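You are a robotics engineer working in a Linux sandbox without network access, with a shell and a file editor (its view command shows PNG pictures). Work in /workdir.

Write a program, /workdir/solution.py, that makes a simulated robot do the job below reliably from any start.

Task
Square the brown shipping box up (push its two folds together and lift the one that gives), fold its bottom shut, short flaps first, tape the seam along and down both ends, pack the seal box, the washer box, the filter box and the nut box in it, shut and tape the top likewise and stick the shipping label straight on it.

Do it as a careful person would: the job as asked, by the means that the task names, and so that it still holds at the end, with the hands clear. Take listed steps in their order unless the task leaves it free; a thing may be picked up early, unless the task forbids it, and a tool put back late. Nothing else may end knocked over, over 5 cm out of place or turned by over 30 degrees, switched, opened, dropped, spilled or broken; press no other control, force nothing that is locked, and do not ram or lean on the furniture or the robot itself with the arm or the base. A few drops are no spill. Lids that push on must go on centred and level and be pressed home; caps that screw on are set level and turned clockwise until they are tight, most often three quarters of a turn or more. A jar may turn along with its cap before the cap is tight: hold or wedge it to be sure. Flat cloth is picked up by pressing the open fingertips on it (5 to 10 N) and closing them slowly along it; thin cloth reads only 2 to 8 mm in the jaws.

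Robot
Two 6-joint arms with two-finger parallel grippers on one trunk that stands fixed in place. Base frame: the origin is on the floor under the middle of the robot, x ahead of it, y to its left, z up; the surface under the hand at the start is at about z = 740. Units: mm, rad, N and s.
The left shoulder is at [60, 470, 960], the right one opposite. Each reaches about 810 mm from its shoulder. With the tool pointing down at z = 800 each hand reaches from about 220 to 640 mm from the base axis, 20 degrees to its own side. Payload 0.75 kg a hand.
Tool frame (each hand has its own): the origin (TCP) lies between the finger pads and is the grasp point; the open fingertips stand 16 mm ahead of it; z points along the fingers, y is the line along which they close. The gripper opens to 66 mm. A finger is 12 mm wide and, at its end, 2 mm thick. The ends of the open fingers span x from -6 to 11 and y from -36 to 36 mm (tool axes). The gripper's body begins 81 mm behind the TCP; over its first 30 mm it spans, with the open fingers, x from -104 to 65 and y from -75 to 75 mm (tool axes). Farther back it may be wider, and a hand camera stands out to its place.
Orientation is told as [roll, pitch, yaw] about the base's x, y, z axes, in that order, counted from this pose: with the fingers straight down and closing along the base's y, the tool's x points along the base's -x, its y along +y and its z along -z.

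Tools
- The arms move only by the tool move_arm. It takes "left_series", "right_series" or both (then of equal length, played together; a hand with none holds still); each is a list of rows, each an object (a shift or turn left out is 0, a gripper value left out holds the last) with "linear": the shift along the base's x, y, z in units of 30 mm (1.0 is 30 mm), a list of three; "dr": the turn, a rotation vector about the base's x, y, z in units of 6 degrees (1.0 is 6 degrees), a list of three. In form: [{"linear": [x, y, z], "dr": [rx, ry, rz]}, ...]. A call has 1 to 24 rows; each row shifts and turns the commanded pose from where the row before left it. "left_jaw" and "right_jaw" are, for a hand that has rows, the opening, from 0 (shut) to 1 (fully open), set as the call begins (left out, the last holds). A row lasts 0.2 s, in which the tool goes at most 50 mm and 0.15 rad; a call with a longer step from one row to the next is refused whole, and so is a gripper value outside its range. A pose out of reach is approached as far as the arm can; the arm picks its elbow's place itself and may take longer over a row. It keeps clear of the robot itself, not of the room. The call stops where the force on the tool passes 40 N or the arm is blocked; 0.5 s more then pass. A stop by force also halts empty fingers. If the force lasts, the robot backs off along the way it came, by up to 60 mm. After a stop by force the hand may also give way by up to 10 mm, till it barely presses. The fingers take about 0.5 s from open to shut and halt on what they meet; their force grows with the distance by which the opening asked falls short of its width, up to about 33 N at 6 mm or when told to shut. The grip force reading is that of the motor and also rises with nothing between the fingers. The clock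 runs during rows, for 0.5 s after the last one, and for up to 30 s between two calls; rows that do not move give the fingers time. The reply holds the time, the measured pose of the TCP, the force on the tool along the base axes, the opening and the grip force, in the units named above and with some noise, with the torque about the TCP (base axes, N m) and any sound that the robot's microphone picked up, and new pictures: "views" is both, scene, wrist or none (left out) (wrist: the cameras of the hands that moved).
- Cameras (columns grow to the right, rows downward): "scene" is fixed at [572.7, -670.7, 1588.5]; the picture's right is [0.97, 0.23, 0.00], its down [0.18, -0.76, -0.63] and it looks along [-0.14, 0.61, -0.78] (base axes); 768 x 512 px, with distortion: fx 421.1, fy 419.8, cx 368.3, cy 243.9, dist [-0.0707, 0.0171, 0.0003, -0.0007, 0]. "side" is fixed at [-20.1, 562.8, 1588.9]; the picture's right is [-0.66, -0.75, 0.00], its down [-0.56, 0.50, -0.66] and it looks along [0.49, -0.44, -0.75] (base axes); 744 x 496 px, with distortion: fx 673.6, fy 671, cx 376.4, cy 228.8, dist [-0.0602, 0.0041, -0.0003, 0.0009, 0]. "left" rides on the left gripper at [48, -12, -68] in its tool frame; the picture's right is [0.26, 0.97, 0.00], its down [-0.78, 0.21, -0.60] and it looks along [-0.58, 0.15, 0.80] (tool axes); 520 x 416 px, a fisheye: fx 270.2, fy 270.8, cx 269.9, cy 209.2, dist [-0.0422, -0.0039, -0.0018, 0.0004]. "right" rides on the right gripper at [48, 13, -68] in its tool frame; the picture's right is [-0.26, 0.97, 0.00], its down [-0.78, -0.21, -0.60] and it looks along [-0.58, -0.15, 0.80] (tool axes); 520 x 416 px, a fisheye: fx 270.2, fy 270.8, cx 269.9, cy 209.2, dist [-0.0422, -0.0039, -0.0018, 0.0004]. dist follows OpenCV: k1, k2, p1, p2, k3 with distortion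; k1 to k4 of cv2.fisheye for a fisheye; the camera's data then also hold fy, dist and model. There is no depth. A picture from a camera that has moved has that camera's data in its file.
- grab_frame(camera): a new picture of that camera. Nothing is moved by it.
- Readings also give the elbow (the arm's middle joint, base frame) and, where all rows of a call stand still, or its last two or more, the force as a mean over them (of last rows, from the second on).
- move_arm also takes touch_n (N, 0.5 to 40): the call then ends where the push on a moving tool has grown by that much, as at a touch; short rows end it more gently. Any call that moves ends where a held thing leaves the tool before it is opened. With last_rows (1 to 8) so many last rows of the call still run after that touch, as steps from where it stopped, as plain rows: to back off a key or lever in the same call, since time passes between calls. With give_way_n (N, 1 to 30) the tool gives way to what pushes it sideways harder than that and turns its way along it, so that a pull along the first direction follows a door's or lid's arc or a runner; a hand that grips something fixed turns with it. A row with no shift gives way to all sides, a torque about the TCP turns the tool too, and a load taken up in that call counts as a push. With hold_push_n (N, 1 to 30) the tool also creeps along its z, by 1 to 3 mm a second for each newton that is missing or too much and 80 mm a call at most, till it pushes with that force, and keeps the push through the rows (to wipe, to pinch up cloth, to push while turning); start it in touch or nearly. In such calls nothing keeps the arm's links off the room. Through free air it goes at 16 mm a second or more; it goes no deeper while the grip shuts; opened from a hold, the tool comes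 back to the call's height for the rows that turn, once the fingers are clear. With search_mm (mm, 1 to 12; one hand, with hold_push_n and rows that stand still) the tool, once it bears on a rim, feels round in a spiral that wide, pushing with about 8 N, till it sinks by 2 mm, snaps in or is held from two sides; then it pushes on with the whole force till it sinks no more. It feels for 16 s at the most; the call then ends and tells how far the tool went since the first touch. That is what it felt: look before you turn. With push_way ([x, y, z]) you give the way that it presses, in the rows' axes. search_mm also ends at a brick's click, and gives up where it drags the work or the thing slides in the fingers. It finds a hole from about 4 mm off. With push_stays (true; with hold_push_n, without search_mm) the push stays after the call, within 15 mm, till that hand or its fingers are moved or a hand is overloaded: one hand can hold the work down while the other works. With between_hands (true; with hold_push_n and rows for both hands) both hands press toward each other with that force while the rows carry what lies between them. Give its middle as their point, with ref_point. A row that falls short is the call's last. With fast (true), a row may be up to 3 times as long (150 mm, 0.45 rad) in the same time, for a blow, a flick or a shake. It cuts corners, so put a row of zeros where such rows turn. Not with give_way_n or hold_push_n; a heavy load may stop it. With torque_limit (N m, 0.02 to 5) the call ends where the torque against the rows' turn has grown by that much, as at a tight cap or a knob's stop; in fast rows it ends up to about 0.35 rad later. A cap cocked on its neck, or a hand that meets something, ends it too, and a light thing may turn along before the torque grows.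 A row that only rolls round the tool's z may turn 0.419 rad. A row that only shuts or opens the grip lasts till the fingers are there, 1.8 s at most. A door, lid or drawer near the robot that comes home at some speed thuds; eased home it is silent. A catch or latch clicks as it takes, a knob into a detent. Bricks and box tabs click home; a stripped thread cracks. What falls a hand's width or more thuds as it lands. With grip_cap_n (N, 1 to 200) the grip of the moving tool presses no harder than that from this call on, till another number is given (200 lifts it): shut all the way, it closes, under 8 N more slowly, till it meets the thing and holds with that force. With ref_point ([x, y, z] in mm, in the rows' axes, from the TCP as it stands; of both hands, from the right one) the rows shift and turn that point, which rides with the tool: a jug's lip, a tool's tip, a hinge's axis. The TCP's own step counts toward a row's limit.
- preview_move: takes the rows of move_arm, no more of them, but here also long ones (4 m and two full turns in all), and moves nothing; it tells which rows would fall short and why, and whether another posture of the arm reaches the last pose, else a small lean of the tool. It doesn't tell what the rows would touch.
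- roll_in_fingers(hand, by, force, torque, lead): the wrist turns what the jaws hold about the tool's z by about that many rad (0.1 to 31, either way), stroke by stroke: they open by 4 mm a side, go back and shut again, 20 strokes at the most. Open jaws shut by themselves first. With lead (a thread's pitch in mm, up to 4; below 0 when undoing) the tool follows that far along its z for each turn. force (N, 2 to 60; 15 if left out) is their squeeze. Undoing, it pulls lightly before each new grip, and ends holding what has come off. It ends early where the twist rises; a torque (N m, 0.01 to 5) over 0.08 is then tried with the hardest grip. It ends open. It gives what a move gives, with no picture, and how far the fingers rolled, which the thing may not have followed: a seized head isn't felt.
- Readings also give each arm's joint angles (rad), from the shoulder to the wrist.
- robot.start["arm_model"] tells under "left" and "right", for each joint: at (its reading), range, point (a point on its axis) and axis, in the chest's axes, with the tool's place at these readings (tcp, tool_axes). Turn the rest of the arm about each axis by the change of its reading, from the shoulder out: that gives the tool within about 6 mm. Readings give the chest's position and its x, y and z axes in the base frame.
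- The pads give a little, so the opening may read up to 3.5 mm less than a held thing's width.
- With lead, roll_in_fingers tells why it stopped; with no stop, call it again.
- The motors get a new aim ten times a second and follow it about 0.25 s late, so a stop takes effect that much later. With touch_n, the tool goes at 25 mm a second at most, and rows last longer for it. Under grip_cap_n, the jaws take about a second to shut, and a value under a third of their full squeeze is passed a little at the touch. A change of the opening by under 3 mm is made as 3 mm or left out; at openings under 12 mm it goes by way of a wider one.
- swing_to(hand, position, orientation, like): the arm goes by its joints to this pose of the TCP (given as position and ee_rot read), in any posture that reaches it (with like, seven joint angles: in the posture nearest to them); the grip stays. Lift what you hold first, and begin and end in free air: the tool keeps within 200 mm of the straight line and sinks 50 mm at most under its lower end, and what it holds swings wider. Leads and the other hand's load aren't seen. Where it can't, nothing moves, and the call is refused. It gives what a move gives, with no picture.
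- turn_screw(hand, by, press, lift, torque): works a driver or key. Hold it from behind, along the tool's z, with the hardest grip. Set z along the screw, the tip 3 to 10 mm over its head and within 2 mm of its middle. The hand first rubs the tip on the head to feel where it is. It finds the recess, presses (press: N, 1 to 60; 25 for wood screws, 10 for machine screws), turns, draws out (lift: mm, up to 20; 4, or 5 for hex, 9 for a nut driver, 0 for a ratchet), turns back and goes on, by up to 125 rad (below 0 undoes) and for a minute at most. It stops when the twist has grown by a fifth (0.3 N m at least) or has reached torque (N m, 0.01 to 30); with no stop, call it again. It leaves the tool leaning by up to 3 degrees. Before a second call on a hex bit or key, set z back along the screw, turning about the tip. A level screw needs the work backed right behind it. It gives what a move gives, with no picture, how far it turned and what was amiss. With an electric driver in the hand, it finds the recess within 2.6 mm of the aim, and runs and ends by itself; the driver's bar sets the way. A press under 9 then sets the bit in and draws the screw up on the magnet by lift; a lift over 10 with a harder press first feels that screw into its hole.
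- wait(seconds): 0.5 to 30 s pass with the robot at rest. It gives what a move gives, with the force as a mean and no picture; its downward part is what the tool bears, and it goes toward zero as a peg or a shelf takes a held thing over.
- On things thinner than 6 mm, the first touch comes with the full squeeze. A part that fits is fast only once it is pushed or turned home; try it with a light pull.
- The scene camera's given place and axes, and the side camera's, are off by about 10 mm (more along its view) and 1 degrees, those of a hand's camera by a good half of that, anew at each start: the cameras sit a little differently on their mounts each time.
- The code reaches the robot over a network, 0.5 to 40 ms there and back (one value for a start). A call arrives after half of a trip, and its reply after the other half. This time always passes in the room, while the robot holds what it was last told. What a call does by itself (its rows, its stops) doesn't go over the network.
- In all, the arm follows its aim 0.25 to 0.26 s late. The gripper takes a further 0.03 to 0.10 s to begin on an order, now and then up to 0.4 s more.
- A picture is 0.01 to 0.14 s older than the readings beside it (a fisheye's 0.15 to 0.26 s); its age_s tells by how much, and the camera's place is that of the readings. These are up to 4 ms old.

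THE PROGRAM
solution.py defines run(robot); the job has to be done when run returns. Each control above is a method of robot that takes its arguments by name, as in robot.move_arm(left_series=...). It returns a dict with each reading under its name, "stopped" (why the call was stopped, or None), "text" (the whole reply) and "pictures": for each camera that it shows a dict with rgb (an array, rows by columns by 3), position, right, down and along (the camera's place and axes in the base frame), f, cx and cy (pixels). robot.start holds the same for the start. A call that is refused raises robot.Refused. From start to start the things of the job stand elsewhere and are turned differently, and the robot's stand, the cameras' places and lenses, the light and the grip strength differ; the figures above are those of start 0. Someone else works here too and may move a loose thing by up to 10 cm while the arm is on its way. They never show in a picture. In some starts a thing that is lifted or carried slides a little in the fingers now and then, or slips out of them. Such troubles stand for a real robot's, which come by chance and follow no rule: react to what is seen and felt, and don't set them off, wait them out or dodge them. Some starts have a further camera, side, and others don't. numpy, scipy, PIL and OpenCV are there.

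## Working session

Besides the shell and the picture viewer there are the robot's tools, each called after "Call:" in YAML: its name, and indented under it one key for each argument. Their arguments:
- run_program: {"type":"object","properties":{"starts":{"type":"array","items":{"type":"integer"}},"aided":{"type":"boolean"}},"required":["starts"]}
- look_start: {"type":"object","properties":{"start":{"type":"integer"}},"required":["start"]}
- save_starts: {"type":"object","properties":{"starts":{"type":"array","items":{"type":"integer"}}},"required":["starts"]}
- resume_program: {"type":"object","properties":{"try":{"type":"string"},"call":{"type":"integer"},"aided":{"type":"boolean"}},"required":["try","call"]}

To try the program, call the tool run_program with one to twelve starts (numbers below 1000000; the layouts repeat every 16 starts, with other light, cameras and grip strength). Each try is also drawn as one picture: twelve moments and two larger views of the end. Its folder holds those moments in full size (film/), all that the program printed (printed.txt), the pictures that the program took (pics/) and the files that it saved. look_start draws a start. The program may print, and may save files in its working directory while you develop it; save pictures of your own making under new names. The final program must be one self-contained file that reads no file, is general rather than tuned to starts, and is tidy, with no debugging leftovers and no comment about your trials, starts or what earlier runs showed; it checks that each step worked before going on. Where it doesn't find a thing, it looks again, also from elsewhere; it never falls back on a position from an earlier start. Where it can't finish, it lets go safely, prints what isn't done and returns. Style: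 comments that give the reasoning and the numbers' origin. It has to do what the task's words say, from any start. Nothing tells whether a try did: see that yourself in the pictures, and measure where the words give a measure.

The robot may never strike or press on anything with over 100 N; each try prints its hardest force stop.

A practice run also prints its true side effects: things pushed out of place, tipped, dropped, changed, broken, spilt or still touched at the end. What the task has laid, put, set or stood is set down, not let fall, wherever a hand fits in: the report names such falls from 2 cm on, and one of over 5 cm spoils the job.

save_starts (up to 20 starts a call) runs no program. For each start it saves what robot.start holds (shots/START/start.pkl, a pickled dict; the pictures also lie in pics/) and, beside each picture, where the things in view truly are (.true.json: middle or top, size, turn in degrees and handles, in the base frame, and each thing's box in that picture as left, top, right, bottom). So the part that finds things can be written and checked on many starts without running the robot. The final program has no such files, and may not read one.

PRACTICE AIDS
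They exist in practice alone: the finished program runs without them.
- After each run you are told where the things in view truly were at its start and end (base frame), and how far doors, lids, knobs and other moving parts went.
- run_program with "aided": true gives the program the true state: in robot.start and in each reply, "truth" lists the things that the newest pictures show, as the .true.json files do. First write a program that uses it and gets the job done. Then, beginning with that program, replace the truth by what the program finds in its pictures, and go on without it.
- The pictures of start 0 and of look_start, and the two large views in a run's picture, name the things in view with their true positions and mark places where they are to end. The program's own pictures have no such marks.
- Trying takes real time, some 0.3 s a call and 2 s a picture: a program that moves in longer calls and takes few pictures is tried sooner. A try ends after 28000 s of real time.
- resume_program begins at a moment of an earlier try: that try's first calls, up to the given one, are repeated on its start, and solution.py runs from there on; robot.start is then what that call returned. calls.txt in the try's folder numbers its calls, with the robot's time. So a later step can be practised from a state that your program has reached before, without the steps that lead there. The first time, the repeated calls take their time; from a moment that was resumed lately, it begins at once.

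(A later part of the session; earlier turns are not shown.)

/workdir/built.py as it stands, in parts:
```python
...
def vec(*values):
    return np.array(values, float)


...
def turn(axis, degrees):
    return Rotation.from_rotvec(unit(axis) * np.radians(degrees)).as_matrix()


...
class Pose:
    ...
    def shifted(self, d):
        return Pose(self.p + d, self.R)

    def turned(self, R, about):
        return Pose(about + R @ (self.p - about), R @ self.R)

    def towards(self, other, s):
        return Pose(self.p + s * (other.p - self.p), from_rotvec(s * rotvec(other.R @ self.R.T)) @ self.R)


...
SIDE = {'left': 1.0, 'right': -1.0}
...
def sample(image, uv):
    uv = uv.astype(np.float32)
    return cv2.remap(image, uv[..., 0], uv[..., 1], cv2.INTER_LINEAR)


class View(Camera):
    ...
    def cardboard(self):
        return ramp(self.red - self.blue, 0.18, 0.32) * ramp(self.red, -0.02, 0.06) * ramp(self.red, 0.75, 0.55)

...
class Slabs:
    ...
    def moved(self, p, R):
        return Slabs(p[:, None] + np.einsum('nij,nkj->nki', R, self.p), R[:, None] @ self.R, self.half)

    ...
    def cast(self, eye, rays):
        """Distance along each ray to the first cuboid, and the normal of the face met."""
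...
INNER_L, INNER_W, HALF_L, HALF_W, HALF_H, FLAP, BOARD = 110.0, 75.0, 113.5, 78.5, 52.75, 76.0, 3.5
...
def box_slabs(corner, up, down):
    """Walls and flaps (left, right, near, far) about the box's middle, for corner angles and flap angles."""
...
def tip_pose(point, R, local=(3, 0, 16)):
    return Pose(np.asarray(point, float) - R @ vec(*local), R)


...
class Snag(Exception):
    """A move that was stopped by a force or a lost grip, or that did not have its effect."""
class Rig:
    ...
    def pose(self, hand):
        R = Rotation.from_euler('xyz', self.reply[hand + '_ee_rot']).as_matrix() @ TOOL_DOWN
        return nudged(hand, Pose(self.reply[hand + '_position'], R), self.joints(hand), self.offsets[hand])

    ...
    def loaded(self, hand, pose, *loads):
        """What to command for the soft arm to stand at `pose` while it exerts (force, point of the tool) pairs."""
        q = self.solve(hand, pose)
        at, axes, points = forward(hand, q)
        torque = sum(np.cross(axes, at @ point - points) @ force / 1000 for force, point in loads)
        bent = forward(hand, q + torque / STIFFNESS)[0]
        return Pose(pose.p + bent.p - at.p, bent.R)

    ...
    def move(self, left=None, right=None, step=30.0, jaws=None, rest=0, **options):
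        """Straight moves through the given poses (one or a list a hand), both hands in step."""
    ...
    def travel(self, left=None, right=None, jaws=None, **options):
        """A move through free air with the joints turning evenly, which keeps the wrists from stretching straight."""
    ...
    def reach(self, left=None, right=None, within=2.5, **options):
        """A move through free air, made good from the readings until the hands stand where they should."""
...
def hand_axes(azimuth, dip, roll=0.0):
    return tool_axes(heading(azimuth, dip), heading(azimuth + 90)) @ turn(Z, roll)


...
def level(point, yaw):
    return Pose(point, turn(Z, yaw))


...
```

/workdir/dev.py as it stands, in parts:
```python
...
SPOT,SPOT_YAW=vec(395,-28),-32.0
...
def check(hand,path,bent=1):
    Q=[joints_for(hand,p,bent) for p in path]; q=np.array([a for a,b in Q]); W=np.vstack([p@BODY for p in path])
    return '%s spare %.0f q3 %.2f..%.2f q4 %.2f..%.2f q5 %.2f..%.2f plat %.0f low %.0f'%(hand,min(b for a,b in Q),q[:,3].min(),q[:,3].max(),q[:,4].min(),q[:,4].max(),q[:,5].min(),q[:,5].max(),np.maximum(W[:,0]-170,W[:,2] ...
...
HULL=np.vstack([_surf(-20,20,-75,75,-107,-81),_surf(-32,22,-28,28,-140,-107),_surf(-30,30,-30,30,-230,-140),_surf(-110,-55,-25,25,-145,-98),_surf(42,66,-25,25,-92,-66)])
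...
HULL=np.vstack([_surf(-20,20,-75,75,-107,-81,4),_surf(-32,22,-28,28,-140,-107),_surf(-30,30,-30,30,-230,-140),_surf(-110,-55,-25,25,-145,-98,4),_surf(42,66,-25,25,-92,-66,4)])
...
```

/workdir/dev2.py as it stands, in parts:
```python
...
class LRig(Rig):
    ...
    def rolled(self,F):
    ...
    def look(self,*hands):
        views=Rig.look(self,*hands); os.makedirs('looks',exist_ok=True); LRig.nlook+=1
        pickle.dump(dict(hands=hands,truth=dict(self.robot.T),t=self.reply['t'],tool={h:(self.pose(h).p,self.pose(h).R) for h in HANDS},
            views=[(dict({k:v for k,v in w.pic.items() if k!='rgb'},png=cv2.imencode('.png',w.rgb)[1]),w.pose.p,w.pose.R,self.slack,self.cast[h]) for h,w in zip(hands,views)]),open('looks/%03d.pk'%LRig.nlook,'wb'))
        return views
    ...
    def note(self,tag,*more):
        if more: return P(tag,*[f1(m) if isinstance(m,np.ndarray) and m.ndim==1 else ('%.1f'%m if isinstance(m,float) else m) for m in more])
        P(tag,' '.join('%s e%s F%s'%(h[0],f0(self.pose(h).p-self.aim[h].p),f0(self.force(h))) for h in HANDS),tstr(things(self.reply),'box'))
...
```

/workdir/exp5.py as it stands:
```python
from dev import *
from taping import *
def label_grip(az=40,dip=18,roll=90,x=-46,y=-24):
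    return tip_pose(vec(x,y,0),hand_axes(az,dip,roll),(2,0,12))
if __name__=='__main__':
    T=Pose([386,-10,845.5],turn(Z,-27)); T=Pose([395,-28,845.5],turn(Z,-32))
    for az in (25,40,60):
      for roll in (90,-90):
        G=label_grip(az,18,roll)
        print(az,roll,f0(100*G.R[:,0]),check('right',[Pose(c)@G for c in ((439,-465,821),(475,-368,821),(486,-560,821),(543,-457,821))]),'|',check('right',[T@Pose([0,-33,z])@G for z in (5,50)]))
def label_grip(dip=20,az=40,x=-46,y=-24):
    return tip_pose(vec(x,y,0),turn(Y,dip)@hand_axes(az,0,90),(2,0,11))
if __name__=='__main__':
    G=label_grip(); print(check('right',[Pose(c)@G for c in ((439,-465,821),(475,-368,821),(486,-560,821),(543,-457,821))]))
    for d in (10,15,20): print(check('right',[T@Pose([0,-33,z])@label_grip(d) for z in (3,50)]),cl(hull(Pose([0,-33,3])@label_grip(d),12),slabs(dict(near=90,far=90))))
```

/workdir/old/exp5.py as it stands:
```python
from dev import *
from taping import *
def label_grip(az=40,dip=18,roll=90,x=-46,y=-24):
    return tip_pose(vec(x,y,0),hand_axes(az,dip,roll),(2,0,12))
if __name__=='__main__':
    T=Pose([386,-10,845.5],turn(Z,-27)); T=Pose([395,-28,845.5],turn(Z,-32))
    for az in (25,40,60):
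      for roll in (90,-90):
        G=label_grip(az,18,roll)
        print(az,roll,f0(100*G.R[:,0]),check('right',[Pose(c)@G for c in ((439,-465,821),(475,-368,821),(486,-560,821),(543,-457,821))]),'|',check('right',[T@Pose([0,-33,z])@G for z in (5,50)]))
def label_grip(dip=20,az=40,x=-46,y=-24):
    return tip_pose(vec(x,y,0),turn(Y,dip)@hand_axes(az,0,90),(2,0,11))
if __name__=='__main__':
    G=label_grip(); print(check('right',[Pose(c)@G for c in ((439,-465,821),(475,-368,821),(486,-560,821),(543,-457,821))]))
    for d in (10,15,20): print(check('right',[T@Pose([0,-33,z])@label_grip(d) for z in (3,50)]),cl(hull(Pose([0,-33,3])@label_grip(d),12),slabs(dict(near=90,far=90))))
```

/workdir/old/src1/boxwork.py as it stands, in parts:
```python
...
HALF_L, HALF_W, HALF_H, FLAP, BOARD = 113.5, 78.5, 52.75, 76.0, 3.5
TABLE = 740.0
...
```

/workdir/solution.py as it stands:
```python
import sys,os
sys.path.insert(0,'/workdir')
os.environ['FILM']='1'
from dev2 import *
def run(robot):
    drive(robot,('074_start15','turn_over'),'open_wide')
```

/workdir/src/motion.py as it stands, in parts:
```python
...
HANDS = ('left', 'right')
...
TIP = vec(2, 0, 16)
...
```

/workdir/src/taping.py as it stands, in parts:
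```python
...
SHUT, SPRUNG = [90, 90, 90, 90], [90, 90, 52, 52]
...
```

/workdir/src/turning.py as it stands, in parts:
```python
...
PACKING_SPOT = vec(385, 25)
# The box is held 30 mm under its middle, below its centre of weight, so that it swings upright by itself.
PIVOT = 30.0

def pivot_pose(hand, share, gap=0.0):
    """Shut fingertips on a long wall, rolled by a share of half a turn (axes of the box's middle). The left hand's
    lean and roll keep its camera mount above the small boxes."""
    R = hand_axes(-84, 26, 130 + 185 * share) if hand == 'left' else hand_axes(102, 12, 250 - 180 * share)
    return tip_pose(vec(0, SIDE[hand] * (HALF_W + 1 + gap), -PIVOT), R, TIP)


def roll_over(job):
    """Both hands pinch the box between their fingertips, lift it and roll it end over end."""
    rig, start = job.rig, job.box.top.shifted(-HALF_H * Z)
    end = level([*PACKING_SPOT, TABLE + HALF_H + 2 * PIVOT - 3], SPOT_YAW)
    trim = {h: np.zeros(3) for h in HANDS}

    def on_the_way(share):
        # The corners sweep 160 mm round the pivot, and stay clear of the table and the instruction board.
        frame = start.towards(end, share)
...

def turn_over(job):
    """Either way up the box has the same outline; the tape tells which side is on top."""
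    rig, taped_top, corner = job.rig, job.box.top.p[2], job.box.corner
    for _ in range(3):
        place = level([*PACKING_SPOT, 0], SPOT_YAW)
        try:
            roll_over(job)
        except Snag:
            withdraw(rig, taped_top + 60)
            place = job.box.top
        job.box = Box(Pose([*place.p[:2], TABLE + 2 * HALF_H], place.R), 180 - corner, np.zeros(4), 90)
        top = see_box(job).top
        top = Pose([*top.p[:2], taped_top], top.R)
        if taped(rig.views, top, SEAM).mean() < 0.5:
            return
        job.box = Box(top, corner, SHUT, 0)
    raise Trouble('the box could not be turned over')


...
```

View /workdir/tmp/v.png

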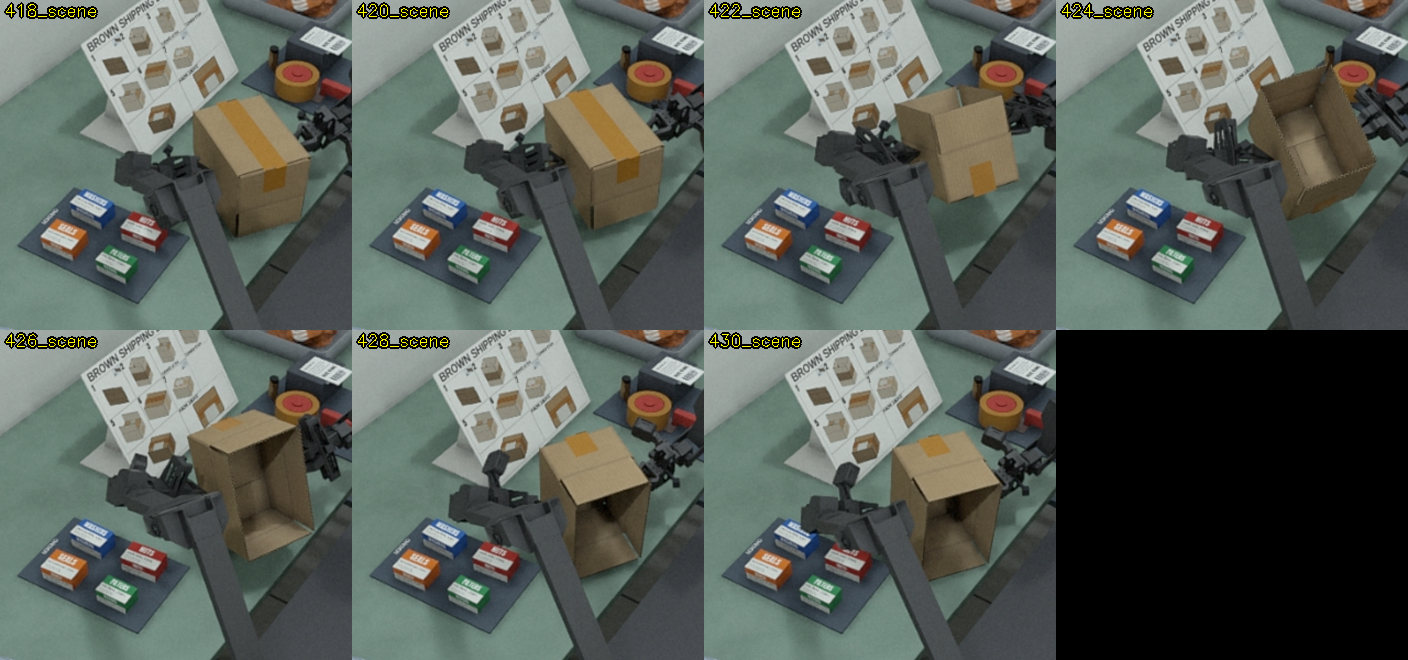

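```bash
cd /workdir && python3 - <<'E'
import re
s=open('src/turning.py').read()
a=s.index('def roll_over(job):'); b=s.index('def turn_over(job):')
new='''def roll_angle(job, frame):
    """How far the box has rolled about the fingertips: the angle whose outline covers the board in the pictures best."""
    pixels = np.stack(np.meshgrid(np.arange(5, 520, 10), np.arange(5, 416, 10)), -1).astype(float)
    body = box_slabs(vec(job.box.corner), np.array([SHUT], float), np.zeros((1, 4)))
    angles, scores = np.arange(80, 260, 5), 0
    poses = [frame @ Pose().turned(turn(Y, -angle), -PIVOT * Z) for angle in angles]
    for view in job.rig.look(*HANDS):
        board, rays = sample((2 * view.cardboard() - 1) * view.known, pixels).ravel(), view.rays(pixels)
        scores += vec(*[board @ (body.moved(p.p[None], p.R[None]).cast(view.pose.p, rays)[0] < 1e5) for p in poses])
    job.rig.note('   roll seen', angles[scores.argmax()], job.rig.rolled(frame), str((scores.max() - scores).astype(int)[::2].tolist()))
    return angles[scores.argmax()]


def roll_over(job):
    """Both hands pinch the box between their fingertips, lift it and roll it end over end. It either turns with the
    fingertips or swings ahead of them under its weight, so the second half of the roll goes by the cameras."""
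    rig, start = job.rig, job.box.top.shifted(-HALF_H * Z)
    end = level([*PACKING_SPOT, TABLE + HALF_H + 2 * PIVOT - 3], SPOT_YAW)
    # The corners sweep 160 mm round the pivot, and stay clear of the table and the instruction board.
    aloft = level([min(start.p[0], end.p[0]) - 15, (start.p[1] + end.p[1]) / 2, start.p[2] + 70], SPOT_YAW)
    trim = {h: np.zeros(3) for h in HANDS}

    def carry(frame, first, last, step=12):
        across = frame.R[:, 1]
        rig.move(**{h: [rig.loaded(h, frame @ pivot_pose(h, s), (-SIDE[h] * 9 * across, TIP)).shifted(trim[h])
                        for s in np.linspace(first, last, 2 + int(16 * abs(last - first)))[1:]] for h in HANDS}, step=step)
        lag = {h: frame @ pivot_pose(h, last) @ TIP - rig.pose(h) @ TIP for h in HANDS}
        rig.note('s %.2f' % last, frame.R.T @ lag['left'], frame.R.T @ lag['right'], rig.rolled(frame))
        if (lag['left'] - lag['right']) @ across > 25:
            raise Snag('the box is not between the fingertips')
        for h in HANDS:
            trim[h] += 0.6 * (lag[h] + across * ((sum(lag.values()) / 2 - lag[h]) @ across))

    rig.travel(left=(start @ pivot_pose('left', 0, 50)).shifted(120 * Z),
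               right=(start @ pivot_pose('right', 0, 60)).shifted(170 * Z), jaws={h: 0 for h in HANDS})
    rig.move(**{h: (start @ pivot_pose(h, 0, 30)).shifted(10 * Z) for h in HANDS})
    rig.reach(**{h: start @ pivot_pose(h, 0, 6) for h in HANDS})
    carry(start, 0, 0, 6)
    for frame, first, last in ((start.shifted(35 * Z), 0, 0), (aloft, 0, 0), (aloft, 0, 0.3), (aloft, 0.3, 0.6)):
        carry(frame, first, last)
    share = 0.6
    for _ in range(3):
        missing = 180 - roll_angle(job, aloft)
        if abs(missing) < 15:
            break
        before, share = share, np.clip(share + missing / 180, 0, 1)
        carry(aloft, before, share)
    carry(end.shifted(40 * Z), share, share)
    carry(end, share, share, 6)
    rig.move(**{h: (end @ pivot_pose(h, share, 20)).shifted(8 * Z) for h in HANDS}, step=6)
    rig.move(**{h: (end @ pivot_pose(h, share, 50)).shifted(70 * Z) for h in HANDS})


'''
s=s[:a]+new+s[b:]
open('src/turning.py','w').write(s)
E
cat dev.py | head -80; cat tmp/a3.py | head -30
```

```text
import sys, pickle, os, builtins
sys.path.insert(0,'/workdir/src')
from motion import *
np.set_printoptions(precision=1,suppress=True,linewidth=200)
_log=open('log.txt','a') if os.path.exists('.link') else sys.stdout
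def P(*a): builtins.print(*a,file=_log,flush=True)
def f1(v): return '['+' '.join('%.1f'%x for x in v)+']'
def f0(v): return '['+' '.join('%.0f'%x for x in v)+']'
def st(rig,tag='',hands=HANDS):
    for h in hands:
        m=rig.pose(h);c=rig.aim[h]
        P(tag,h[0],'t%.0f'%rig.reply['t'],f0(m.p),'e',f1(m.p-c.p),'%.1f'%np.degrees(np.linalg.norm(rotvec(m.R@c.R.T))),'F',f0(rig.force(h)),'w%.1f'%rig.width(h),'q5 %.2f'%rig.joints(h)[4])
    extra(rig)
def extra(rig):
    skip=('t:','left_','right_','chest','right joints','left joints')
    for l in rig.reply['text'].split('\n'):
        if not l.startswith(skip): P('   >>',l[:200])
def things(r): return {t['name'].replace('brown shipping box ',''):t for t in r.get('truth',[])}
def boxst(r,tag=''):
    T=things(r)
    nm=lambda k:(k[0]+'W' if k.endswith('wall') else k[0]+k.split()[1][0])
    s=' '.join('%s=%.0f'%(nm(k),T[k]['now']) for k in sorted(T,key=lambda k:nm(k)[1] if 'now' in T[k] else '') if 'now' in T[k])
    b=T.get('brown shipping box',{})
    P('   BOX',tag,b.get('centre'),b.get('yaw'),b.get('tilt'),s)
def save_state(rig,name='end',**more):
    pickle.dump(dict(aim={h:(rig.aim[h].p,rig.aim[h].R) for h in HANDS},lead=rig.lead,t=rig.reply['t'],more=more),open(name+'.pkl','wb'))
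def load_state(rig,run,name='end'):
    s=pickle.load(open(f'/workdir/runs/{run}/{name}.pkl','rb'))
    rig.aim={h:Pose(*s['aim'][h]) for h in HANDS}; rig.lead=s['lead']
    return s['more']
def spat(az,dip,sgn,w=66):
    z=heading(az,dip); up=heading(az,dip-90)
    return tool_axes(z,sgn*up), vec(2,-sgn*(w/2+1),16)
def boxpts(x0,x1,y0,y1,z0,z1): return [(x,y,z) for x in (x0,(x0+x1)/2,x1) for y in (y0,(y0+y1)/2,y1) for z in (z0,z1)]
BODY=np.array(boxpts(-20,20,-75,75,-107,-81)+boxpts(-32,22,-28,28,-140,-107)+boxpts(-30,30,-30,30,-230,-140)+boxpts(-30,30,-30,30,-200,-170)+boxpts(-110,-55,-25,25,-145,-98)+boxpts(42,66,-25,25,-92,-66),float)
def feas(hand,pose,bent=1):
    q,sp=joints_for(hand,pose,bent)
    W=pose@BODY
    plat=np.min(np.maximum(W[:,0]-170,W[:,2]-833))
    return 'q '+' '.join('%.2f'%v for v in q)+' lim %.2f spare %.0f plat %.0f low %.0f'%(min((q-JOINT_LOW).min(),(JOINT_HIGH-q).min()),sp,plat,W[:,2].min()-740)
def rep(rig,tag,loc={}):
    P(tag,' '.join('%s %s F%s'%(h[0].upper(),f1(rig.pose(h)@loc[h]),f0(rig.force(h))) for h in loc)); extra(rig); bx(rig)
def bx(rig):
    T=things(rig.reply); b=T.get('brown shipping box',{})
    P('     ',b.get('centre'),b.get('yaw'),b.get('tilt'),' '.join('%s=%.0f'%(k[0]+k.split()[1][0],T[k]['now']) for k in sorted(T,key=lambda k:(k.split()+[''])[1]+k) if 'now' in T[k] and (abs(T[k]['now'])>.5)))
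CAM={h:Pose([48,-12.5*SIDE[h],-68],Rotation.from_matrix(np.column_stack([[0.26*SIDE[h],0.966,0],[-0.776,0.207*SIDE[h],-0.596],[-0.576,0.154*SIDE[h],0.803]])).as_matrix()) for h in HANDS}
def view_pose(hand,eye,target,R):
    """tool of orientation R placed so that its camera is at eye"""
    return Pose(np.asarray(eye,float)-R@CAM[hand].p,R)
from boxwork import *
SPOT,SPOT_YAW=vec(395,-28),-32.0
def true_box(rig,look=True):
    if look:
        rig.robot.grab_frame(camera='side'); rig.robot.grab_frame(camera='scene'); rig.reply=rig.robot.wait(seconds=0.5)
    T=things(rig.reply); T['front wall']=T.get('brown shipping box')
    m={'front wall':(0,-76.75,0),'back wall':(0,76.75,0),'left wall':(111.75,0,0),'right wall':(-111.75,0,0)}
    for w,(x,y,h) in {'front':(0,-76.75,51),'back':(0,76.75,51),'left':(111.75,0,47),'right':(-111.75,0,47)}.items():
        for e,s in (('top',1),('bottom',-1)):
            t=T.get(f'{w} {e} flap')
            if t:
                a=np.radians(t['now']); o=unit([x,y,0]); m[f'{w} {e} flap']=vec(x,y,s*h)+38*(np.cos(a)*s*Z-np.sin(a)*o)
    ks=[k for k in m if T.get(k)]
    A=np.array([m[k] for k in ks],float); Bp=np.array([T[k]['centre'] for k in ks],float)
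    R=Rotation.align_vectors(Bp-Bp.mean(0),A-A.mean(0))[0].as_matrix()
    B=Pose(Bp.mean(0)-R@A.mean(0),R)
    P('   truebox',f1(B.p),'L',np.round(R[:,0],2).tolist(),'H',np.round(R[:,2],2).tolist(),'n',len(ks),'res %.1f'%np.abs(B@A-Bp).max())
    return B
def true_top(B):
    d=B.R[:,0]*np.sign(-B.R[1,0]); return Pose(B.p+HALF_H*Z,turn(Z,np.degrees(np.arctan2(d[1],d[0]))))
def check(hand,path,bent=1):
    Q=[joints_for(hand,p,bent) for p in path]; q=np.array([a for a,b in Q]); W=np.vstack([p@BODY for p in path])
    return '%s spare %.0f q3 %.2f..%.2f q4 %.2f..%.2f q5 %.2f..%.2f plat %.0f low %.0f'%(hand,min(b for a,b in Q),q[:,3].min(),q[:,3].max(),q[:,4].min(),q[:,4].max(),q[:,5].min(),q[:,5].max(),np.maximum(W[:,0]-170,W[:,2]-833).min(),W[:,2].min())
def true_box(rig,look=True):
    """box pose from the truth, shear taken out"""
    if look:
        rig.robot.grab_frame(camera='side'); rig.robot.grab_frame(camera='scene'); rig.reply=rig.robot.wait(seconds=0.5)
    T=things(rig.reply); T['front wall']=T.get('brown shipping box')
    th=np.radians(T['left wall']['now'] if T.get('left wall') else 180-T['back wall']['now'] if T.get('back wall') else 90)
    w=vec(-np.cos(th),np.sin(th),0); nl=vec(np.sin(th),np.cos(th),0)
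    ctr={'front':-76.75*w,'back':76.75*w,'left':111.75*X,'right':-111.75*X}; out={'front':-Y,'back':Y,'left':nl,'right':-nl}
from tmp.lay import *
def boxclear(pts,v,skip=()):
    B=lying_box(np.array([v],float)); out=[]
    for k in range(12):
        q=np.abs((pts-B.p[0,k])@B.R[0,k])-B.half[k]; out.append((np.linalg.norm(np.maximum(q,0),axis=1)+np.minimum(q.max(1),0)).min())
    return np.array(out)
if __name__=='__main__':
 f=lying_frame([480,0,740,0])
 for az,dip,roll,y in ((-10,48,0,-20),(-10,45,0,-20),(-10,42,0,-20),(-10,48,20,-20),(-10,48,-20,-20),(-30,48,0,-20),(-10,42,20,-20),(-10,42,-20,-20)):
    R=tool_axes(heading(az,dip),heading(az,dip-90))@turn(Z,roll); p=f@tip_pose(vec(-120,y,3.5),R,(3,-2,16))
    pts=p@HULL; W=hull(p,0)
    print(az,dip,roll,y,*['%d:%.0f(%d)'%(c,boxclear(pts,[480,0,740,0,c]).min(),boxclear(pts,[480,0,740,0,c]).argmin()) for c in (60,90,110,120,135,150)],'low %.0f'%(pts[:,2].min()-740),'xmax %.0f'%(pts[:,0].max()-480),check('left',[p.shifted(-14*X)]))
```

```bash
cd /workdir && grep -n "def hull\|^HULL\|def gap\|def clear\|def cl(" -A6 dev.py | cut -c1-220 | head -50; ./py - <<'E'
from dev2 import *
from main import *
end = level([*PACKING_SPOT, TABLE + HALF_H + 2 * PIVOT - 3], SPOT_YAW)
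for s in np.linspace(0,1,6):
    for h in HANDS:
        p=end@pivot_pose(h,s); W=p@HULL
        print('%.1f'%s,h,'low %.0f'%(W[:,2].min()-740), 'lowY>170 %.0f'%(W[W[:,1]>170,2].min()-740 if h=='left' else 0),check(h,[p]))
E
```

```text
96:HULL=np.vstack([_surf(-20,20,-75,75,-107,-81),_surf(-32,22,-28,28,-140,-107),_surf(-30,30,-30,30,-230,-140),_surf(-110,-55,-25,25,-145,-98),_surf(42,66,-25,25,-92,-66)])
97-def fingers(w):
98-    return np.array([(2+sx*(6+0.17*(16-z)),sy*(w/2+k*(2+0.27*(16-z))),z) for z in np.arange(16,-82,-8) for sx in (-1,0,1) for sy in (-1,1) for k in (0,1)])
99:def hull(pose,w=66): return pose@np.vstack([HULL,fingers(w)])
100:def gap(A,B):
101-    from scipy.spatial import cKDTree
102-    return cKDTree(A).query(B)[0].min()
103-class DRig(Rig):
104-    """logs command and readings for a stiffness fit"""
105-    def play(self,paths,jaws=None,**o):
106-        r=Rig.play(self,paths,jaws,**o)
--
141:def clear(pts,S):
142-    out={}
143-    for n,p,h in S:
144-        q=np.abs(p.inv()@pts)-h; out[n]=(np.linalg.norm(np.maximum(q,0),axis=1)+np.minimum(q.max(1),0)).min()
145-    return out
146:def cl(pts,S,skip=(),lim=25): return ' '.join('%s:%.0f'%(k,v) for k,v in clear(pts,S).items() if v<lim and k not in skip)
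147:HULL=np.vstack([_surf(-20,20,-75,75,-107,-81,4),_surf(-32,22,-28,28,-140,-107),_surf(-30,30,-30,30,-230,-140),_surf(-110,-55,-25,25,-145,-98,4),_surf(42,66,-25,25,-92,-66,4)])
148-def fingers(w):
149-    return np.array([(2+sx*(6+0.17*(16-z)),sy*(w/2+k*(2+0.27*(16-z))),z) for z in np.arange(16,-82,-3) for sx in (-1,0,1) for sy in (-1,1) for k in (0,1)])
150-def _gunlog(self,T,G):
151-    import exp3; exp3.gunlog(self,T,G)
152-Rig.gunlog=_gunlog
153-
0.0 left low 48 lowY>170 48 left spare 110 q3 1.20..1.20 q4 1.30..1.30 q5 1.77..1.77 plat 221 low 788
0.0 right low 24 lowY>170 0 right spare 281 q3 2.72..2.72 q4 1.13..1.13 q5 1.33..1.33 plat 11 low 764
0.2 left low 27 lowY>170 27 left spare 108 q3 1.20..1.20 q4 1.30..1.30 q5 1.13..1.13 plat 226 low 767
0.2 right low -1 lowY>170 0 right spare 280 q3 2.72..2.72 q4 1.13..1.13 q5 0.70..0.70 plat 35 low 739
0.4 left low 29 lowY>170 29 left spare 107 q3 1.20..1.20 q4 1.31..1.31 q5 0.49..0.49 plat 230 low 769
0.4 right low -7 lowY>170 0 right spare 280 q3 2.71..2.71 q4 1.13..1.13 q5 0.07..0.07 plat 60 low 733
0.6 left low 54 lowY>170 54 left spare 106 q3 1.20..1.20 q4 1.31..1.31 q5 -0.15..-0.15 plat 226 low 794
0.6 right low 2 lowY>170 0 right spare 280 q3 2.71..2.71 q4 1.13..1.13 q5 -0.56..-0.56 plat 52 low 742
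0.8 left low 53 lowY>170 53 left spare 106 q3 1.20..1.20 q4 1.31..1.31 q5 -0.80..-0.80 plat 226 low 793
0.8 right low 23 lowY>170 0 right spare 279 q3 2.71..2.71 q4 1.13..1.13 q5 -1.18..-1.18 plat 56 low 763
1.0 left low 59 lowY>170 59 left spare 107 q3 1.20..1.20 q4 1.31..1.31 q5 -1.44..-1.44 plat 228 low 799
1.0 right low 25 lowY>170 0 right spare 280 q3 2.71..2.71 q4 1.12..1.12 q5 -1.81..-1.81 plat 58 low 765
```

Call:
resume_program:
  try: "074_start15"
  call: 364
  aided: true

```text
start 15: the program ran to its end; ended at 609 s after 48 calls; force stops 0; side effects: none; picture: runs/077_start15/film.png
truly, at the start (base frame, mm): brown shipping box middle [489.0, -34.0, 742.0], turned -106.0 degrees; seal box middle [621.0, 311.0, 764.0], turned -173.0 degrees; brown shipping box inside top [446.0, -22.0, 818.0], turned -106.0 degrees; washer box middle [629.0, 211.0, 766.0], turned -178.0 degrees; filter box middle [491.0, 300.0, 763.0], turned -176.0 degrees; nut box middle [499.0, 200.0, 765.0], turned -172.0 degrees; shipping label middle [486.0, -560.0, 821.0], turned -93.0 degrees; wiping cloth middle [474.0, 590.0, 766.0], its own corners [[575.0, 555.0, 742.0], [476.0, 585.0, 741.0], [346.0, 660.0, 741.0], [471.0, 551.0, 781.0]], 17% lying open; brown shipping box back bottom flap middle [363.0, -154.0, 751.0], turned to 0.0 degrees (shut 90.0, open 0.0); brown shipping box right bottom flap middle [357.0, -189.0, 744.0], turned to -0.0 degrees (shut 90.0, open 0.0); brown shipping box back wall middle [448.0, -178.0, 751.0], turned to 178.0 degrees (shut 90.0, open 0.0); brown shipping box front bottom flap middle [404.0, -10.0, 742.0], turned to 0.0 degrees (shut 90.0, open 0.0); brown shipping box right wall middle [439.0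, -212.0, 744.0], turned to 2.0 degrees (shut 90.0, open 0.0); brown shipping box left bottom flap middle [417.0, 23.0, 748.0], turned to 0.0 degrees (shut 90.0, open 0.0); brown shipping box left wall middle [499.0, 0.0, 748.0], turned to 2.0 degrees (shut 90.0, open 0.0); brown shipping box back top flap middle [534.0, -203.0, 751.0], turned to 0.0 degrees (shut 90.0, open 0.0)
truly, at the end (base frame, mm): brown shipping box middle [319.0, -32.0, 792.0], turned 153.0 degrees; seal box middle [621.0, 311.0, 764.0], turned -173.0 degrees; brown shipping box inside top [354.0, 36.0, 748.0], turned 153.0 degrees; washer box middle [629.0, 211.0, 766.0], turned -178.0 degrees; filter box middle [491.0, 300.0, 763.0], turned -176.0 degrees; nut box middle [499.0, 193.0, 765.0], turned -174.0 degrees; shipping label middle [486.0, -560.0, 821.0], turned -93.0 degrees; brown shipping box front top flap middle [319.0, -32.0, 881.0], turned to -0.2 degrees (shut 90.0, open 0.0); brown shipping box back top flap middle [384.0, 106.0, 881.0], turned to 0.9 degrees (shut 90.0, open 0.0); brown shipping box right top flap middle [252.0, 89.0, 877.0], turned to -0.0 degrees (shut 90.0, open 0.0); brown shipping box left top flap middle [451.0, -14.0, 877.0], turned to 0.0 degrees (shut 90.0, open 0.0); brown shipping box back wall middle [384.0, 107.0, 792.0], turned to 92.3 degrees (shut 90.0, open 0.0); brown shipping box right wall middle [252.0, 89.0, 792.0], turned to 87.7 degrees (shut 90.0, open 0.0); brown shipping box left wall middle [451.0, -14.0, 792.0], turned to 87.7 degrees (shut 90.0, open 0.0); brown shipping box right bottom flap middle [287.0, 73.0, 746.0], turned to 89.9 degrees (shut 90.0, open 0.0); brown shipping box front bottom flap middle [336.0, 2.0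, 742.0], turned to 90.2 degrees (shut 90.0, open 0.0)
truly, parts that move: brown shipping box back bottom flap turns from 90 (shut) to 0 (open) degrees: 0 at the start, 0 to 90.3 on the way, 90.1 at the end; brown shipping box right bottom flap turns from 90 (shut) to 0 (open) degrees: -0 at the start, -0 to 90 on the way, 89.9 at the end; brown shipping box back wall turns from 90 (shut) to 0 (open) degrees: 178 at the start, 92.3 to 178 on the way, 92.3 at the end; brown shipping box front bottom flap turns from 90 (shut) to 0 (open) degrees: 0 at the start, 0 to 90.3 on the way, 90.2 at the end; brown shipping box right wall turns from 90 (shut) to 0 (open) degrees: 2 at the start, 2 to 87.7 on the way, 87.7 at the end; brown shipping box left bottom flap turns from 90 (shut) to 0 (open) degrees: 0 at the start, 0 to 90 on the way, 89.9 at the end; brown shipping box left wall turns from 90 (shut) to 0 (open) degrees: 2 at the start, 2 to 87.7 on the way, 87.7 at the end; brown shipping box back top flap turns from 90 (shut) to 0 (open) degrees: 0 at the start, 0 to 1.4 on the way, 0.9 at the end
```

```bash
cd /workdir && cat runs/077_start15/log.txt | cut -c1-250
```

```text
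=== turn_over t551 n1
s 0.00 [-1.8 0.1 0.1] [-1.4 -0.1 -1.3] roll -1 ctr [3 -74 2] F [7 10 -6] [-1 -16 6]
s 0.00 [-1.2 0.9 -0.6] [-2.3 1.0 4.2] roll -0 ctr [4 -75 -3] F [8 9 -4] [1 -4 -9]
s 0.00 [-3.4 0.2 -3.4] [-2.2 0.3 2.9] roll 0 ctr [3 -75 -2] F [10 10 -4] [0 -11 -5]
s 0.30 [-4.6 -1.9 -8.5] [3.3 -0.3 -1.0] roll 139 ctr [-6 -73 -52] F [-8 9 2] [-2 -15 0]
s 0.60 [0.9 -0.1 -0.5] [-1.1 -0.7 0.4] roll -162 ctr [22 -75 -48] F [-9 8 0] [-1 -13 -1]
   roll seen 245 roll -161 ctr [23 -75 -48] F [-9 8 1] [-0 -11 -2] [75, 74, 95, 114, 106, 97, 84, 64, 47, 33, 21, 13, 17, 28, 29, 15, 5, 4]
s 0.24 [2.9 -1.8 10.7] [-4.5 -1.0 -2.7] roll 136 ctr [2 -78 -50] F [9 10 -6] [3 -5 -2]
   roll seen 125 roll 135 ctr [0 -78 -50] F [10 10 -5] [2 -6 -2] [88, 82, 56, 33, 4, 1, 16, 27, 30, 28, 22, 15, 20, 39, 60, 81, 110, 136]
s 0.54 [-0.3 4.4 -11.0] [6.7 4.0 7.2] roll -175 ctr [10 -78 -58] F [-6 7 1] [-1 -11 -2]
   roll seen 235 roll 177 ctr [6 -78 -60] F [-5 7 2] [-3 -10 -1] [125, 129, 122, 114, 101, 93, 94, 72, 55, 29, 15, 23, 17, 15, 12, 9, 2, 8]
s 0.24 [2.4 -3.3 10.7] [-7.4 -3.3 -6.2] roll 123 ctr [-2 -76 -43] F [8 10 -5] [1 -7 -3]
s 0.24 [-2.4 -3.6 -7.5] [2.4 -2.5 -13.1] roll 127 ctr [-12 -72 -31] F [-7 9 2] [-1 -18 11]
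s 0.24 [-6.3 -2.4 -14.6] [8.9 -1.3 -3.4] roll 146 ctr [-34 -71 -6] F [-8 8 15] [-2 -15 16]
  see#4 the box q0.92 n183 [-39 -9 -1 -0 -0 5 88 24 0 1 2] | [319 -32 792] y153.0 t90 c88 fb=90 rb=90
   top [347.5 38.3 844.6] -27.3
=== open_wide t609 n48
```

```bash
cd /workdir && python3 - <<'E'
s=open('src/turning.py').read()
a=s.index('def roll_angle(job'); b=s.index('def turn_over(job):')
new='''def roll_over(job):
    """Both hands pinch the box between their fingertips, lift it and roll it end over end."""
    rig, start = job.rig, job.box.top.shifted(-HALF_H * Z)
    end = level([*PACKING_SPOT, TABLE + HALF_H + 2 * PIVOT - 3], SPOT_YAW)
    trim = {h: np.zeros(3) for h in HANDS}

    def on_the_way(share):
        # The corners sweep 165 mm round the pivot, and stay clear of the table and the instruction board.
        frame = start.towards(end, share)
        frame.p[2] = start.p[2] + np.interp(share, [0, 0.2, 0.7, 1], [35, 65, 60, 0])
        return frame.shifted(-25 * np.sin(np.pi * share) * X), share

    def carry(frames, step):
        frame, share = frames[-1]
        across = frame.R[:, 1]
        rig.move(**{h: [rig.loaded(h, f @ pivot_pose(h, s), (-SIDE[h] * 11 * across, TIP)).shifted(trim[h]) for f, s in frames]
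                    for h in HANDS}, step=step)
        lag = {h: frame @ pivot_pose(h, share) @ TIP - rig.pose(h) @ TIP for h in HANDS}
        rig.note('s %.2f' % share, frame.R.T @ lag['left'], frame.R.T @ lag['right'], rig.rolled(frame))
        if (lag['left'] - lag['right']) @ across > 25:
            raise Snag('the box is not between the fingertips')
        for h in HANDS:
            trim[h] += 0.6 * (lag[h] + across * ((sum(lag.values()) / 2 - lag[h]) @ across))

    rig.travel(left=(start @ pivot_pose('left', 0, 50)).shifted(120 * Z),
               right=(start @ pivot_pose('right', 0, 60)).shifted(170 * Z), jaws={h: 0 for h in HANDS})
    rig.move(**{h: (start @ pivot_pose(h, 0, 30)).shifted(10 * Z) for h in HANDS})
    rig.reach(**{h: start @ pivot_pose(h, 0, 6) for h in HANDS}, within=2)
    carry([(start, 0)], 6)
    for first, last in ((0, 0), (0, 0.25), (0.25, 0.5), (0.5, 0.75), (0.75, 1)):
        carry([on_the_way(s) for s in np.linspace(first, last, 5)[1:]], 12)
    carry([(end, 1)], 6)
    rig.move(**{h: (end @ pivot_pose(h, 1, 20)).shifted(10 * Z) for h in HANDS}, step=6)
    rig.move(**{h: (end @ pivot_pose(h, 1, 50)).shifted(70 * Z) for h in HANDS})


'''
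s=s[:a]+new+s[b:]
s=s.replace('''# The box is held 30 mm under its middle, below its centre of weight, so that it swings upright by itself.
PIVOT = 30.0''','''# By the panels' areas the centre of weight lies 11 mm from the middle, towards the open end. Held there, the box turns
# with the fingertips, whose friction bears the weight's moment up to a lever of about 15 mm.
PIVOT = 14.0''')
open('src/turning.py','w').write(s)
E
./py - <<'E'
from dev2 import *
from main import *
import turning
end = level([*PACKING_SPOT, TABLE + HALF_H + 2 * PIVOT - 3], SPOT_YAW)
start=level([395,-30,867],SPOT_YAW)
for dip in (26,30,34,38):
  for r0 in (130,115,145):
    f=lambda s: tip_pose(vec(0,HALF_W+1,-PIVOT),hand_axes(-84,dip,r0+180*s),TIP)
    W=end@f(1)@HULL; W0=start@f(0)@HULL
    wall=min(((f(s)@HULL)[:,1]).min() for s in np.linspace(0,1,11))-HALF_W
    print(dip,r0,'low end %.0f start %.0f wall %.0f'%(W[:,2].min()-740,W0[:,2].min()-740,wall),check('left',[start.towards(end,s).shifted(60*np.sin(np.pi*s)*Z)@f(s) for s in np.linspace(0,1,11)]))
for dip in (12,16,20):
    f=lambda s: tip_pose(vec(0,-HALF_W-1,-PIVOT),hand_axes(102,dip,250-180*s),TIP)
    W=end@f(1)@HULL; W0=start@f(0)@HULL
    print(dip,'low end %.0f start %.0f'%(W[:,2].min()-740,W0[:,2].min()-740),check('right',[start.towards(end,s).shifted(60*np.sin(np.pi*s)*Z)@f(s) for s in np.linspace(0,1,11)]))
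E
```

```text
26 130 low end 44 start 81 wall 44 left spare 78 q3 1.18..1.20 q4 1.30..1.34 q5 -1.38..1.96 plat 229 low 784
26 115 low end 38 start 86 wall 44 left spare 78 q3 1.18..1.20 q4 1.30..1.34 q5 -1.12..2.23 plat 216 low 778
26 145 low end 40 start 68 wall 44 left spare 78 q3 1.18..1.20 q4 1.30..1.34 q5 -1.64..1.70 plat 225 low 780
30 130 low end 52 start 91 wall 37 left spare 78 q3 1.11..1.15 q4 1.25..1.31 q5 -1.34..2.01 plat 227 low 792
30 115 low end 47 start 95 wall 37 left spare 78 q3 1.11..1.15 q4 1.25..1.31 q5 -1.08..2.27 plat 215 low 787
30 145 low end 47 start 78 wall 37 left spare 77 q3 1.11..1.15 q4 1.25..1.31 q5 -1.60..1.75 plat 223 low 787
34 130 low end 60 start 101 wall 30 left spare 77 q3 1.04..1.09 q4 1.21..1.29 q5 -1.29..2.06 plat 225 low 800
34 115 low end 55 start 103 wall 30 left spare 77 q3 1.04..1.09 q4 1.21..1.28 q5 -1.03..2.33 plat 214 low 795
34 145 low end 54 start 89 wall 30 left spare 77 q3 1.04..1.09 q4 1.21..1.29 q5 -1.55..1.80 plat 221 low 794
38 130 low end 67 start 111 wall 23 left spare 76 q3 0.97..1.03 q4 1.17..1.27 q5 -1.24..2.12 plat 223 low 807
38 115 low end 64 start 112 wall 23 left spare 76 q3 0.97..1.03 q4 1.17..1.26 q5 -0.98..2.38 plat 212 low 804
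38 145 low end 62 start 100 wall 23 left spare 75 q3 0.97..1.03 q4 1.17..1.27 q5 -1.50..1.86 plat 219 low 802
12 low end 9 start 57 right spare 275 q3 2.55..2.71 q4 1.01..1.16 q5 -1.83..1.37 plat 27 low 749
16 low end 17 start 65 right spare 276 q3 2.53..2.70 q4 0.90..1.05 q5 -1.80..1.40 plat 28 low 757
20 low end 25 start 73 right spare 276 q3 2.49..2.68 q4 0.78..0.94 q5 -1.78..1.45 plat 33 low 765
```

```bash
cd /workdir && sed -i "s/R = hand_axes(-84, 26, 130 + 185 \* share) if hand == 'left' else hand_axes(102, 12, 250 - 180 \* share)/R = hand_axes(-84, 34, 125 + 188 * share) if hand == 'left' else hand_axes(102, 17, 255 - 185 * share)/" src/turning.py && grep -n "hand_axes(-84" src/turning.py && sed -i "/FILM/d" solution.py
```

```text
12:    R = hand_axes(-84, 34, 125 + 188 * share) if hand == 'left' else hand_axes(102, 17, 255 - 185 * share)
```

Call:
resume_program:
  try: "074_start15"
  call: 364
  aided: true

```text
start 15: the program ran to its end; ended at 650 s after 60 calls; force stops 1, the hardest at 46 N; side effects: none; picture: runs/078_start15/film.png
truly, at the start (base frame, mm): brown shipping box middle [489.0, -34.0, 742.0], turned -106.0 degrees; seal box middle [621.0, 311.0, 764.0], turned -173.0 degrees; brown shipping box inside top [446.0, -22.0, 818.0], turned -106.0 degrees; washer box middle [629.0, 211.0, 766.0], turned -178.0 degrees; filter box middle [491.0, 300.0, 763.0], turned -176.0 degrees; nut box middle [499.0, 200.0, 765.0], turned -172.0 degrees; shipping label middle [486.0, -560.0, 821.0], turned -93.0 degrees; wiping cloth middle [474.0, 590.0, 766.0], its own corners [[575.0, 555.0, 742.0], [476.0, 585.0, 741.0], [346.0, 660.0, 741.0], [471.0, 551.0, 781.0]], 17% lying open; brown shipping box back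 bottom flap middle [363.0, -154.0, 751.0], turned to 0.0 degrees (shut 90.0, open 0.0); brown shipping box right bottom flap middle [357.0, -189.0, 744.0], turned to -0.0 degrees (shut 90.0, open 0.0); brown shipping box back wall middle [448.0, -178.0, 751.0], turned to 178.0 degrees (shut 90.0, open 0.0); brown shipping box front bottom flap middle [404.0, -10.0, 742.0], turned to 0.0 degrees (shut 90.0, open 0.0); brown shipping box right wall middle [439.0, -212.0, 744.0], turned to 2.0 degrees (shut 90.0, open 0.0); brown shipping box left bottom flap middle [417.0, 23.0, 748.0], turned to 0.0 degrees (shut 90.0, open 0.0); brown shipping box left wall middle [499.0, 0.0, 748.0], turned to 2.0 degrees (shut 90.0, open 0.0); brown shipping box back top flap middle [534.0, -203.0, 751.0], turned to 0.0 degrees (shut 90.0, open 0.0)
truly, at the end (base frame, mm): brown shipping box middle [297.0, -41.0, 866.0], turned -25.0 degrees; seal box middle [621.0, 311.0, 764.0], turned -173.0 degrees; brown shipping box inside top [329.0, 29.0, 911.0], turned -25.0 degrees; washer box middle [629.0, 211.0, 766.0], turned -178.0 degrees; filter box middle [491.0, 300.0, 763.0], turned -176.0 degrees; nut box middle [499.0, 200.0, 765.0], turned -172.0 degrees; shipping label middle [486.0, -560.0, 821.0], turned -93.0 degrees; brown shipping box left bottom flap middle [265.0, 58.0, 913.0], turned to 89.8 degrees (shut 90.0, open 0.0); brown shipping box front bottom flap middle [313.0, -6.0, 917.0], turned to 90.2 degrees (shut 90.0, open 0.0); brown shipping box back bottom flap middle [351.0, 61.0, 917.0], turned to 90.1 degrees (shut 90.0, open 0.0); brown shipping box left wall middle [231.0, 75.0, 866.0], turned to 87.7 degrees (shut 90.0, open 0.0); brown shipping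 box right bottom flap middle [399.0, -2.0, 913.0], turned to 89.8 degrees (shut 90.0, open 0.0); brown shipping box back wall middle [367.0, 96.0, 866.0], turned to 92.3 degrees (shut 90.0, open 0.0); brown shipping box right wall middle [433.0, -20.0, 866.0], turned to 87.7 degrees (shut 90.0, open 0.0); brown shipping box left top flap middle [231.0, 75.0, 782.0], turned to 0.0 degrees (shut 90.0, open 0.0); brown shipping box front top flap middle [297.0, -41.0, 778.0], turned to 0.3 degrees (shut 90.0, open 0.0)
truly, parts that move: brown shipping box back bottom flap turns from 90 (shut) to 0 (open) degrees: 0 at the start, 0 to 90.3 on the way, 90.1 at the end; brown shipping box right bottom flap turns from 90 (shut) to 0 (open) degrees: -0 at the start, -0 to 90 on the way, 89.8 at the end; brown shipping box back wall turns from 90 (shut) to 0 (open) degrees: 178 at the start, 92.3 to 178 on the way, 92.3 at the end; brown shipping box front bottom flap turns from 90 (shut) to 0 (open) degrees: 0 at the start, 0 to 90.3 on the way, 90.2 at the end; brown shipping box right wall turns from 90 (shut) to 0 (open) degrees: 2 at the start, 2 to 87.7 on the way, 87.7 at the end; brown shipping box left bottom flap turns from 90 (shut) to 0 (open) degrees: 0 at the start, 0 to 90 on the way, 89.8 at the end; brown shipping box left wall turns from 90 (shut) to 0 (open) degrees: 2 at the start, 2 to 87.7 on the way, 87.7 at the end; brown shipping box back top flap turns from 90 (shut) to 0 (open) degrees: 0 at the start, 0 to 6.8 on the way, 1.5 at the end
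```

```bash
cd /workdir && cat runs/078_start15/log.txt | cut -c1-250
```

```text
=== turn_over t551 n1
s 0.00 [-2.4 0.7 -2.0] [-6.1 0.8 -1.0] roll 0 ctr [4 -75 3] F [11 12 -3] [1 -17 -2]
s 0.00 [-0.2 0.4 -0.3] [-3.2 0.8 2.5] roll 0 ctr [4 -75 -33] F [1 11 -5] [3 -6 -7]
s 0.25 [-1.8 3.8 -4.5] [0.0 0.2 0.0] roll -0 ctr [15 -75 -63] F [7 9 -3] [2 -6 -5]
s 0.50 [-2.5 3.6 -9.3] [0.2 -4.1 -3.0] roll 0 ctr [19 -72 -60] F [11 10 1] [-1 -18 4]
s 0.75 [8.0 32.0 -19.1] [1.0 -4.5 -2.4] roll 0 ctr [10 -71 -48] F [-7 4 14] [-0 -12 4]
  see#1 the box q0.73 n152 [-34 34 -1 1 -0 -16 92 -2 -1 -1 0] | [326 -29 866] y-49.0 t90 c88 bb=90 fb=90 lb=90 rb=90
   top [382.1 17.9 844.2] -49.0
s 0.00 [-2.9 0.0 -0.4] [4.2 -0.1 -4.2] roll 0 ctr [-2 -72 3] F [2 14 -2] [1 -17 1]
s 0.00 [-0.8 0.5 1.6] [-0.8 0.4 3.5] roll 0 ctr [-1 -74 -33] F [1 11 -4] [-3 -6 -7]
s 0.25 [-2.9 0.8 -3.8] [-1.5 -1.7 1.2] roll 0 ctr [11 -72 -62] F [12 14 -2] [-4 -2 -7]
   SHORT ('carry', 31) ['right hand out of reach, approached as f:row 4 (row 4: joint 4 at its end (1 is at the shoulder); sho']
s 0.50 [-8.9 2.6 -7.3] [0.8 -3.7 -6.6] roll 0 ctr [9 -73 -60] F [9 12 -1] [-2 -3 -3]
   SHORT ('carry', 31) ['right hand out of reach, approached as f:row 12 (row 12: joint 4 at its end (1 is at the shoulder); s']
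s 0.75 [-3.8 10.0 -19.8] [17.1 2.3 -18.9] roll 0 ctr [-5 -80 -48] F [11 11 2] [0 -9 4]
   SHORT ('carry', 31) ['right hand out of reach, approached as f:row 2 (row 2: joint 4 at its end (1 is at the shoulder); sho']
s 1.00 [5.9 20.8 -69.5] [38.0 11.1 -68.9] roll 0 ctr [-26 -89 2] F [13 12 5] [-2 -14 6]
   SHORT ('carry', 31) ['right hand out of reach, approached as f:row 1 (row 1: joint 4 at its end (1 is at the shoulder); sho']
s 1.00 [4.3 14.5 -115.6] [36.6 4.8 -114.6] roll -0 ctr [-25 -83 48] F [-3 14 8] [-2 -21 17]
   SHORT ('roll_over', 48) ['right hand out of reach, approached as f:row 1 (row 1: joint 4 at its end (1 is at the shoulder); sho']
   SHORT ('roll_over', 49) ['right hand out of reach, approached as f:row 1 (row 1: joint 4 at its end (1 is at the shoulder); sho']
  see#2 the box q0.84 n167 [-9 -10 -0 -0 -0 -11 93 -1 0 0 1] | [321 -32 866] y-43.0 t90 c88 bb=90 fb=90 lb=90 rb=90
   top [371.8 20.9 845.0] -43.4
   STOP ('roll_over', 43) stopped in row 12 (right hand): the force on the tool passed its limit {'left': '[28 49 69 55 79 119]', 'right': '[56 24 128 -169 57 76]'}
  see#3 the box q0.69 n146 [-37 -24 -1 -1 -0 18 92 -3 1 -5 -1] | [297 -41 866] y-25.0 t90 c88 bb=90 fb=90 lb=90 rb=90
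  see#4 the box q0.87 n206 [-33 -24 -1 1 -0 18 95 -0 1 -1 1] | [297 -41 866] y-25.0 t90 c88 bb=90 fb=90 lb=90 rb=90
   top [331.2 25.8 844.7] -24.9
TROUBLE the box could not be turned over
```

```bash
cd /workdir && sed -i "s/^from dev2/os.environ['FILM']='1'\nfrom dev2/" solution.py && cat solution.py && ls runs/078_start15/film | head -30; grep -n "" runs/078_start15/calls.txt | sed -n '364,378p' | cut -c1-260; ls old; grep -n -i "pivot\|pinch" exp4.py exp5.py | head -20
```

```text
import sys,os
sys.path.insert(0,'/workdir')
os.environ['FILM']='1'
from dev2 import *
def run(robot):
    drive(robot,('074_start15','turn_over'),'open_wide')
00_549s.png
01_549s.png
02_579s.png
03_579s.png
04_579s.png
05_611s.png
06_611s.png
07_645s.png
08_645s.png
09_645s.png
10_650s.png
11_650s.png
364:364 549.9 s wait
365:365 550.9 s wait
366:366 556.2 s move_arm
367:367 559.7 s move_arm
368:368 561.5 s move_arm
369:369 562.2 s move_arm
370:370 562.9 s move_arm
371:371 563.6 s move_arm
372:372 566.0 s move_arm
373:373 567.7 s move_arm
374:374 570.6 s move_arm
375:375 573.6 s move_arm
376:376 576.6 s move_arm
377:377 579.2 s move_arm
378:378 580.1 s move_arm
dev.py
exp1.py
exp2.py
exp3.py
exp4.py
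exp5.py
src1
exp4.py:24:def pivot(B,h,s,sq=0,d=38):
exp4.py:36:        path=[pivot(B.shifted(lift(s)*Z),h,s) for s in np.linspace(0,1,11)]
exp4.py:38:def pivot(B,h,s,sq=0,d=30):
exp4.py:71:def far_pinch(T,a=0):
exp4.py:80:    for a in (-45,-30,0): print(check('left',[far_pinch(T,a),far_pinch(T,a)@Pose([0,0,-60])]))
```

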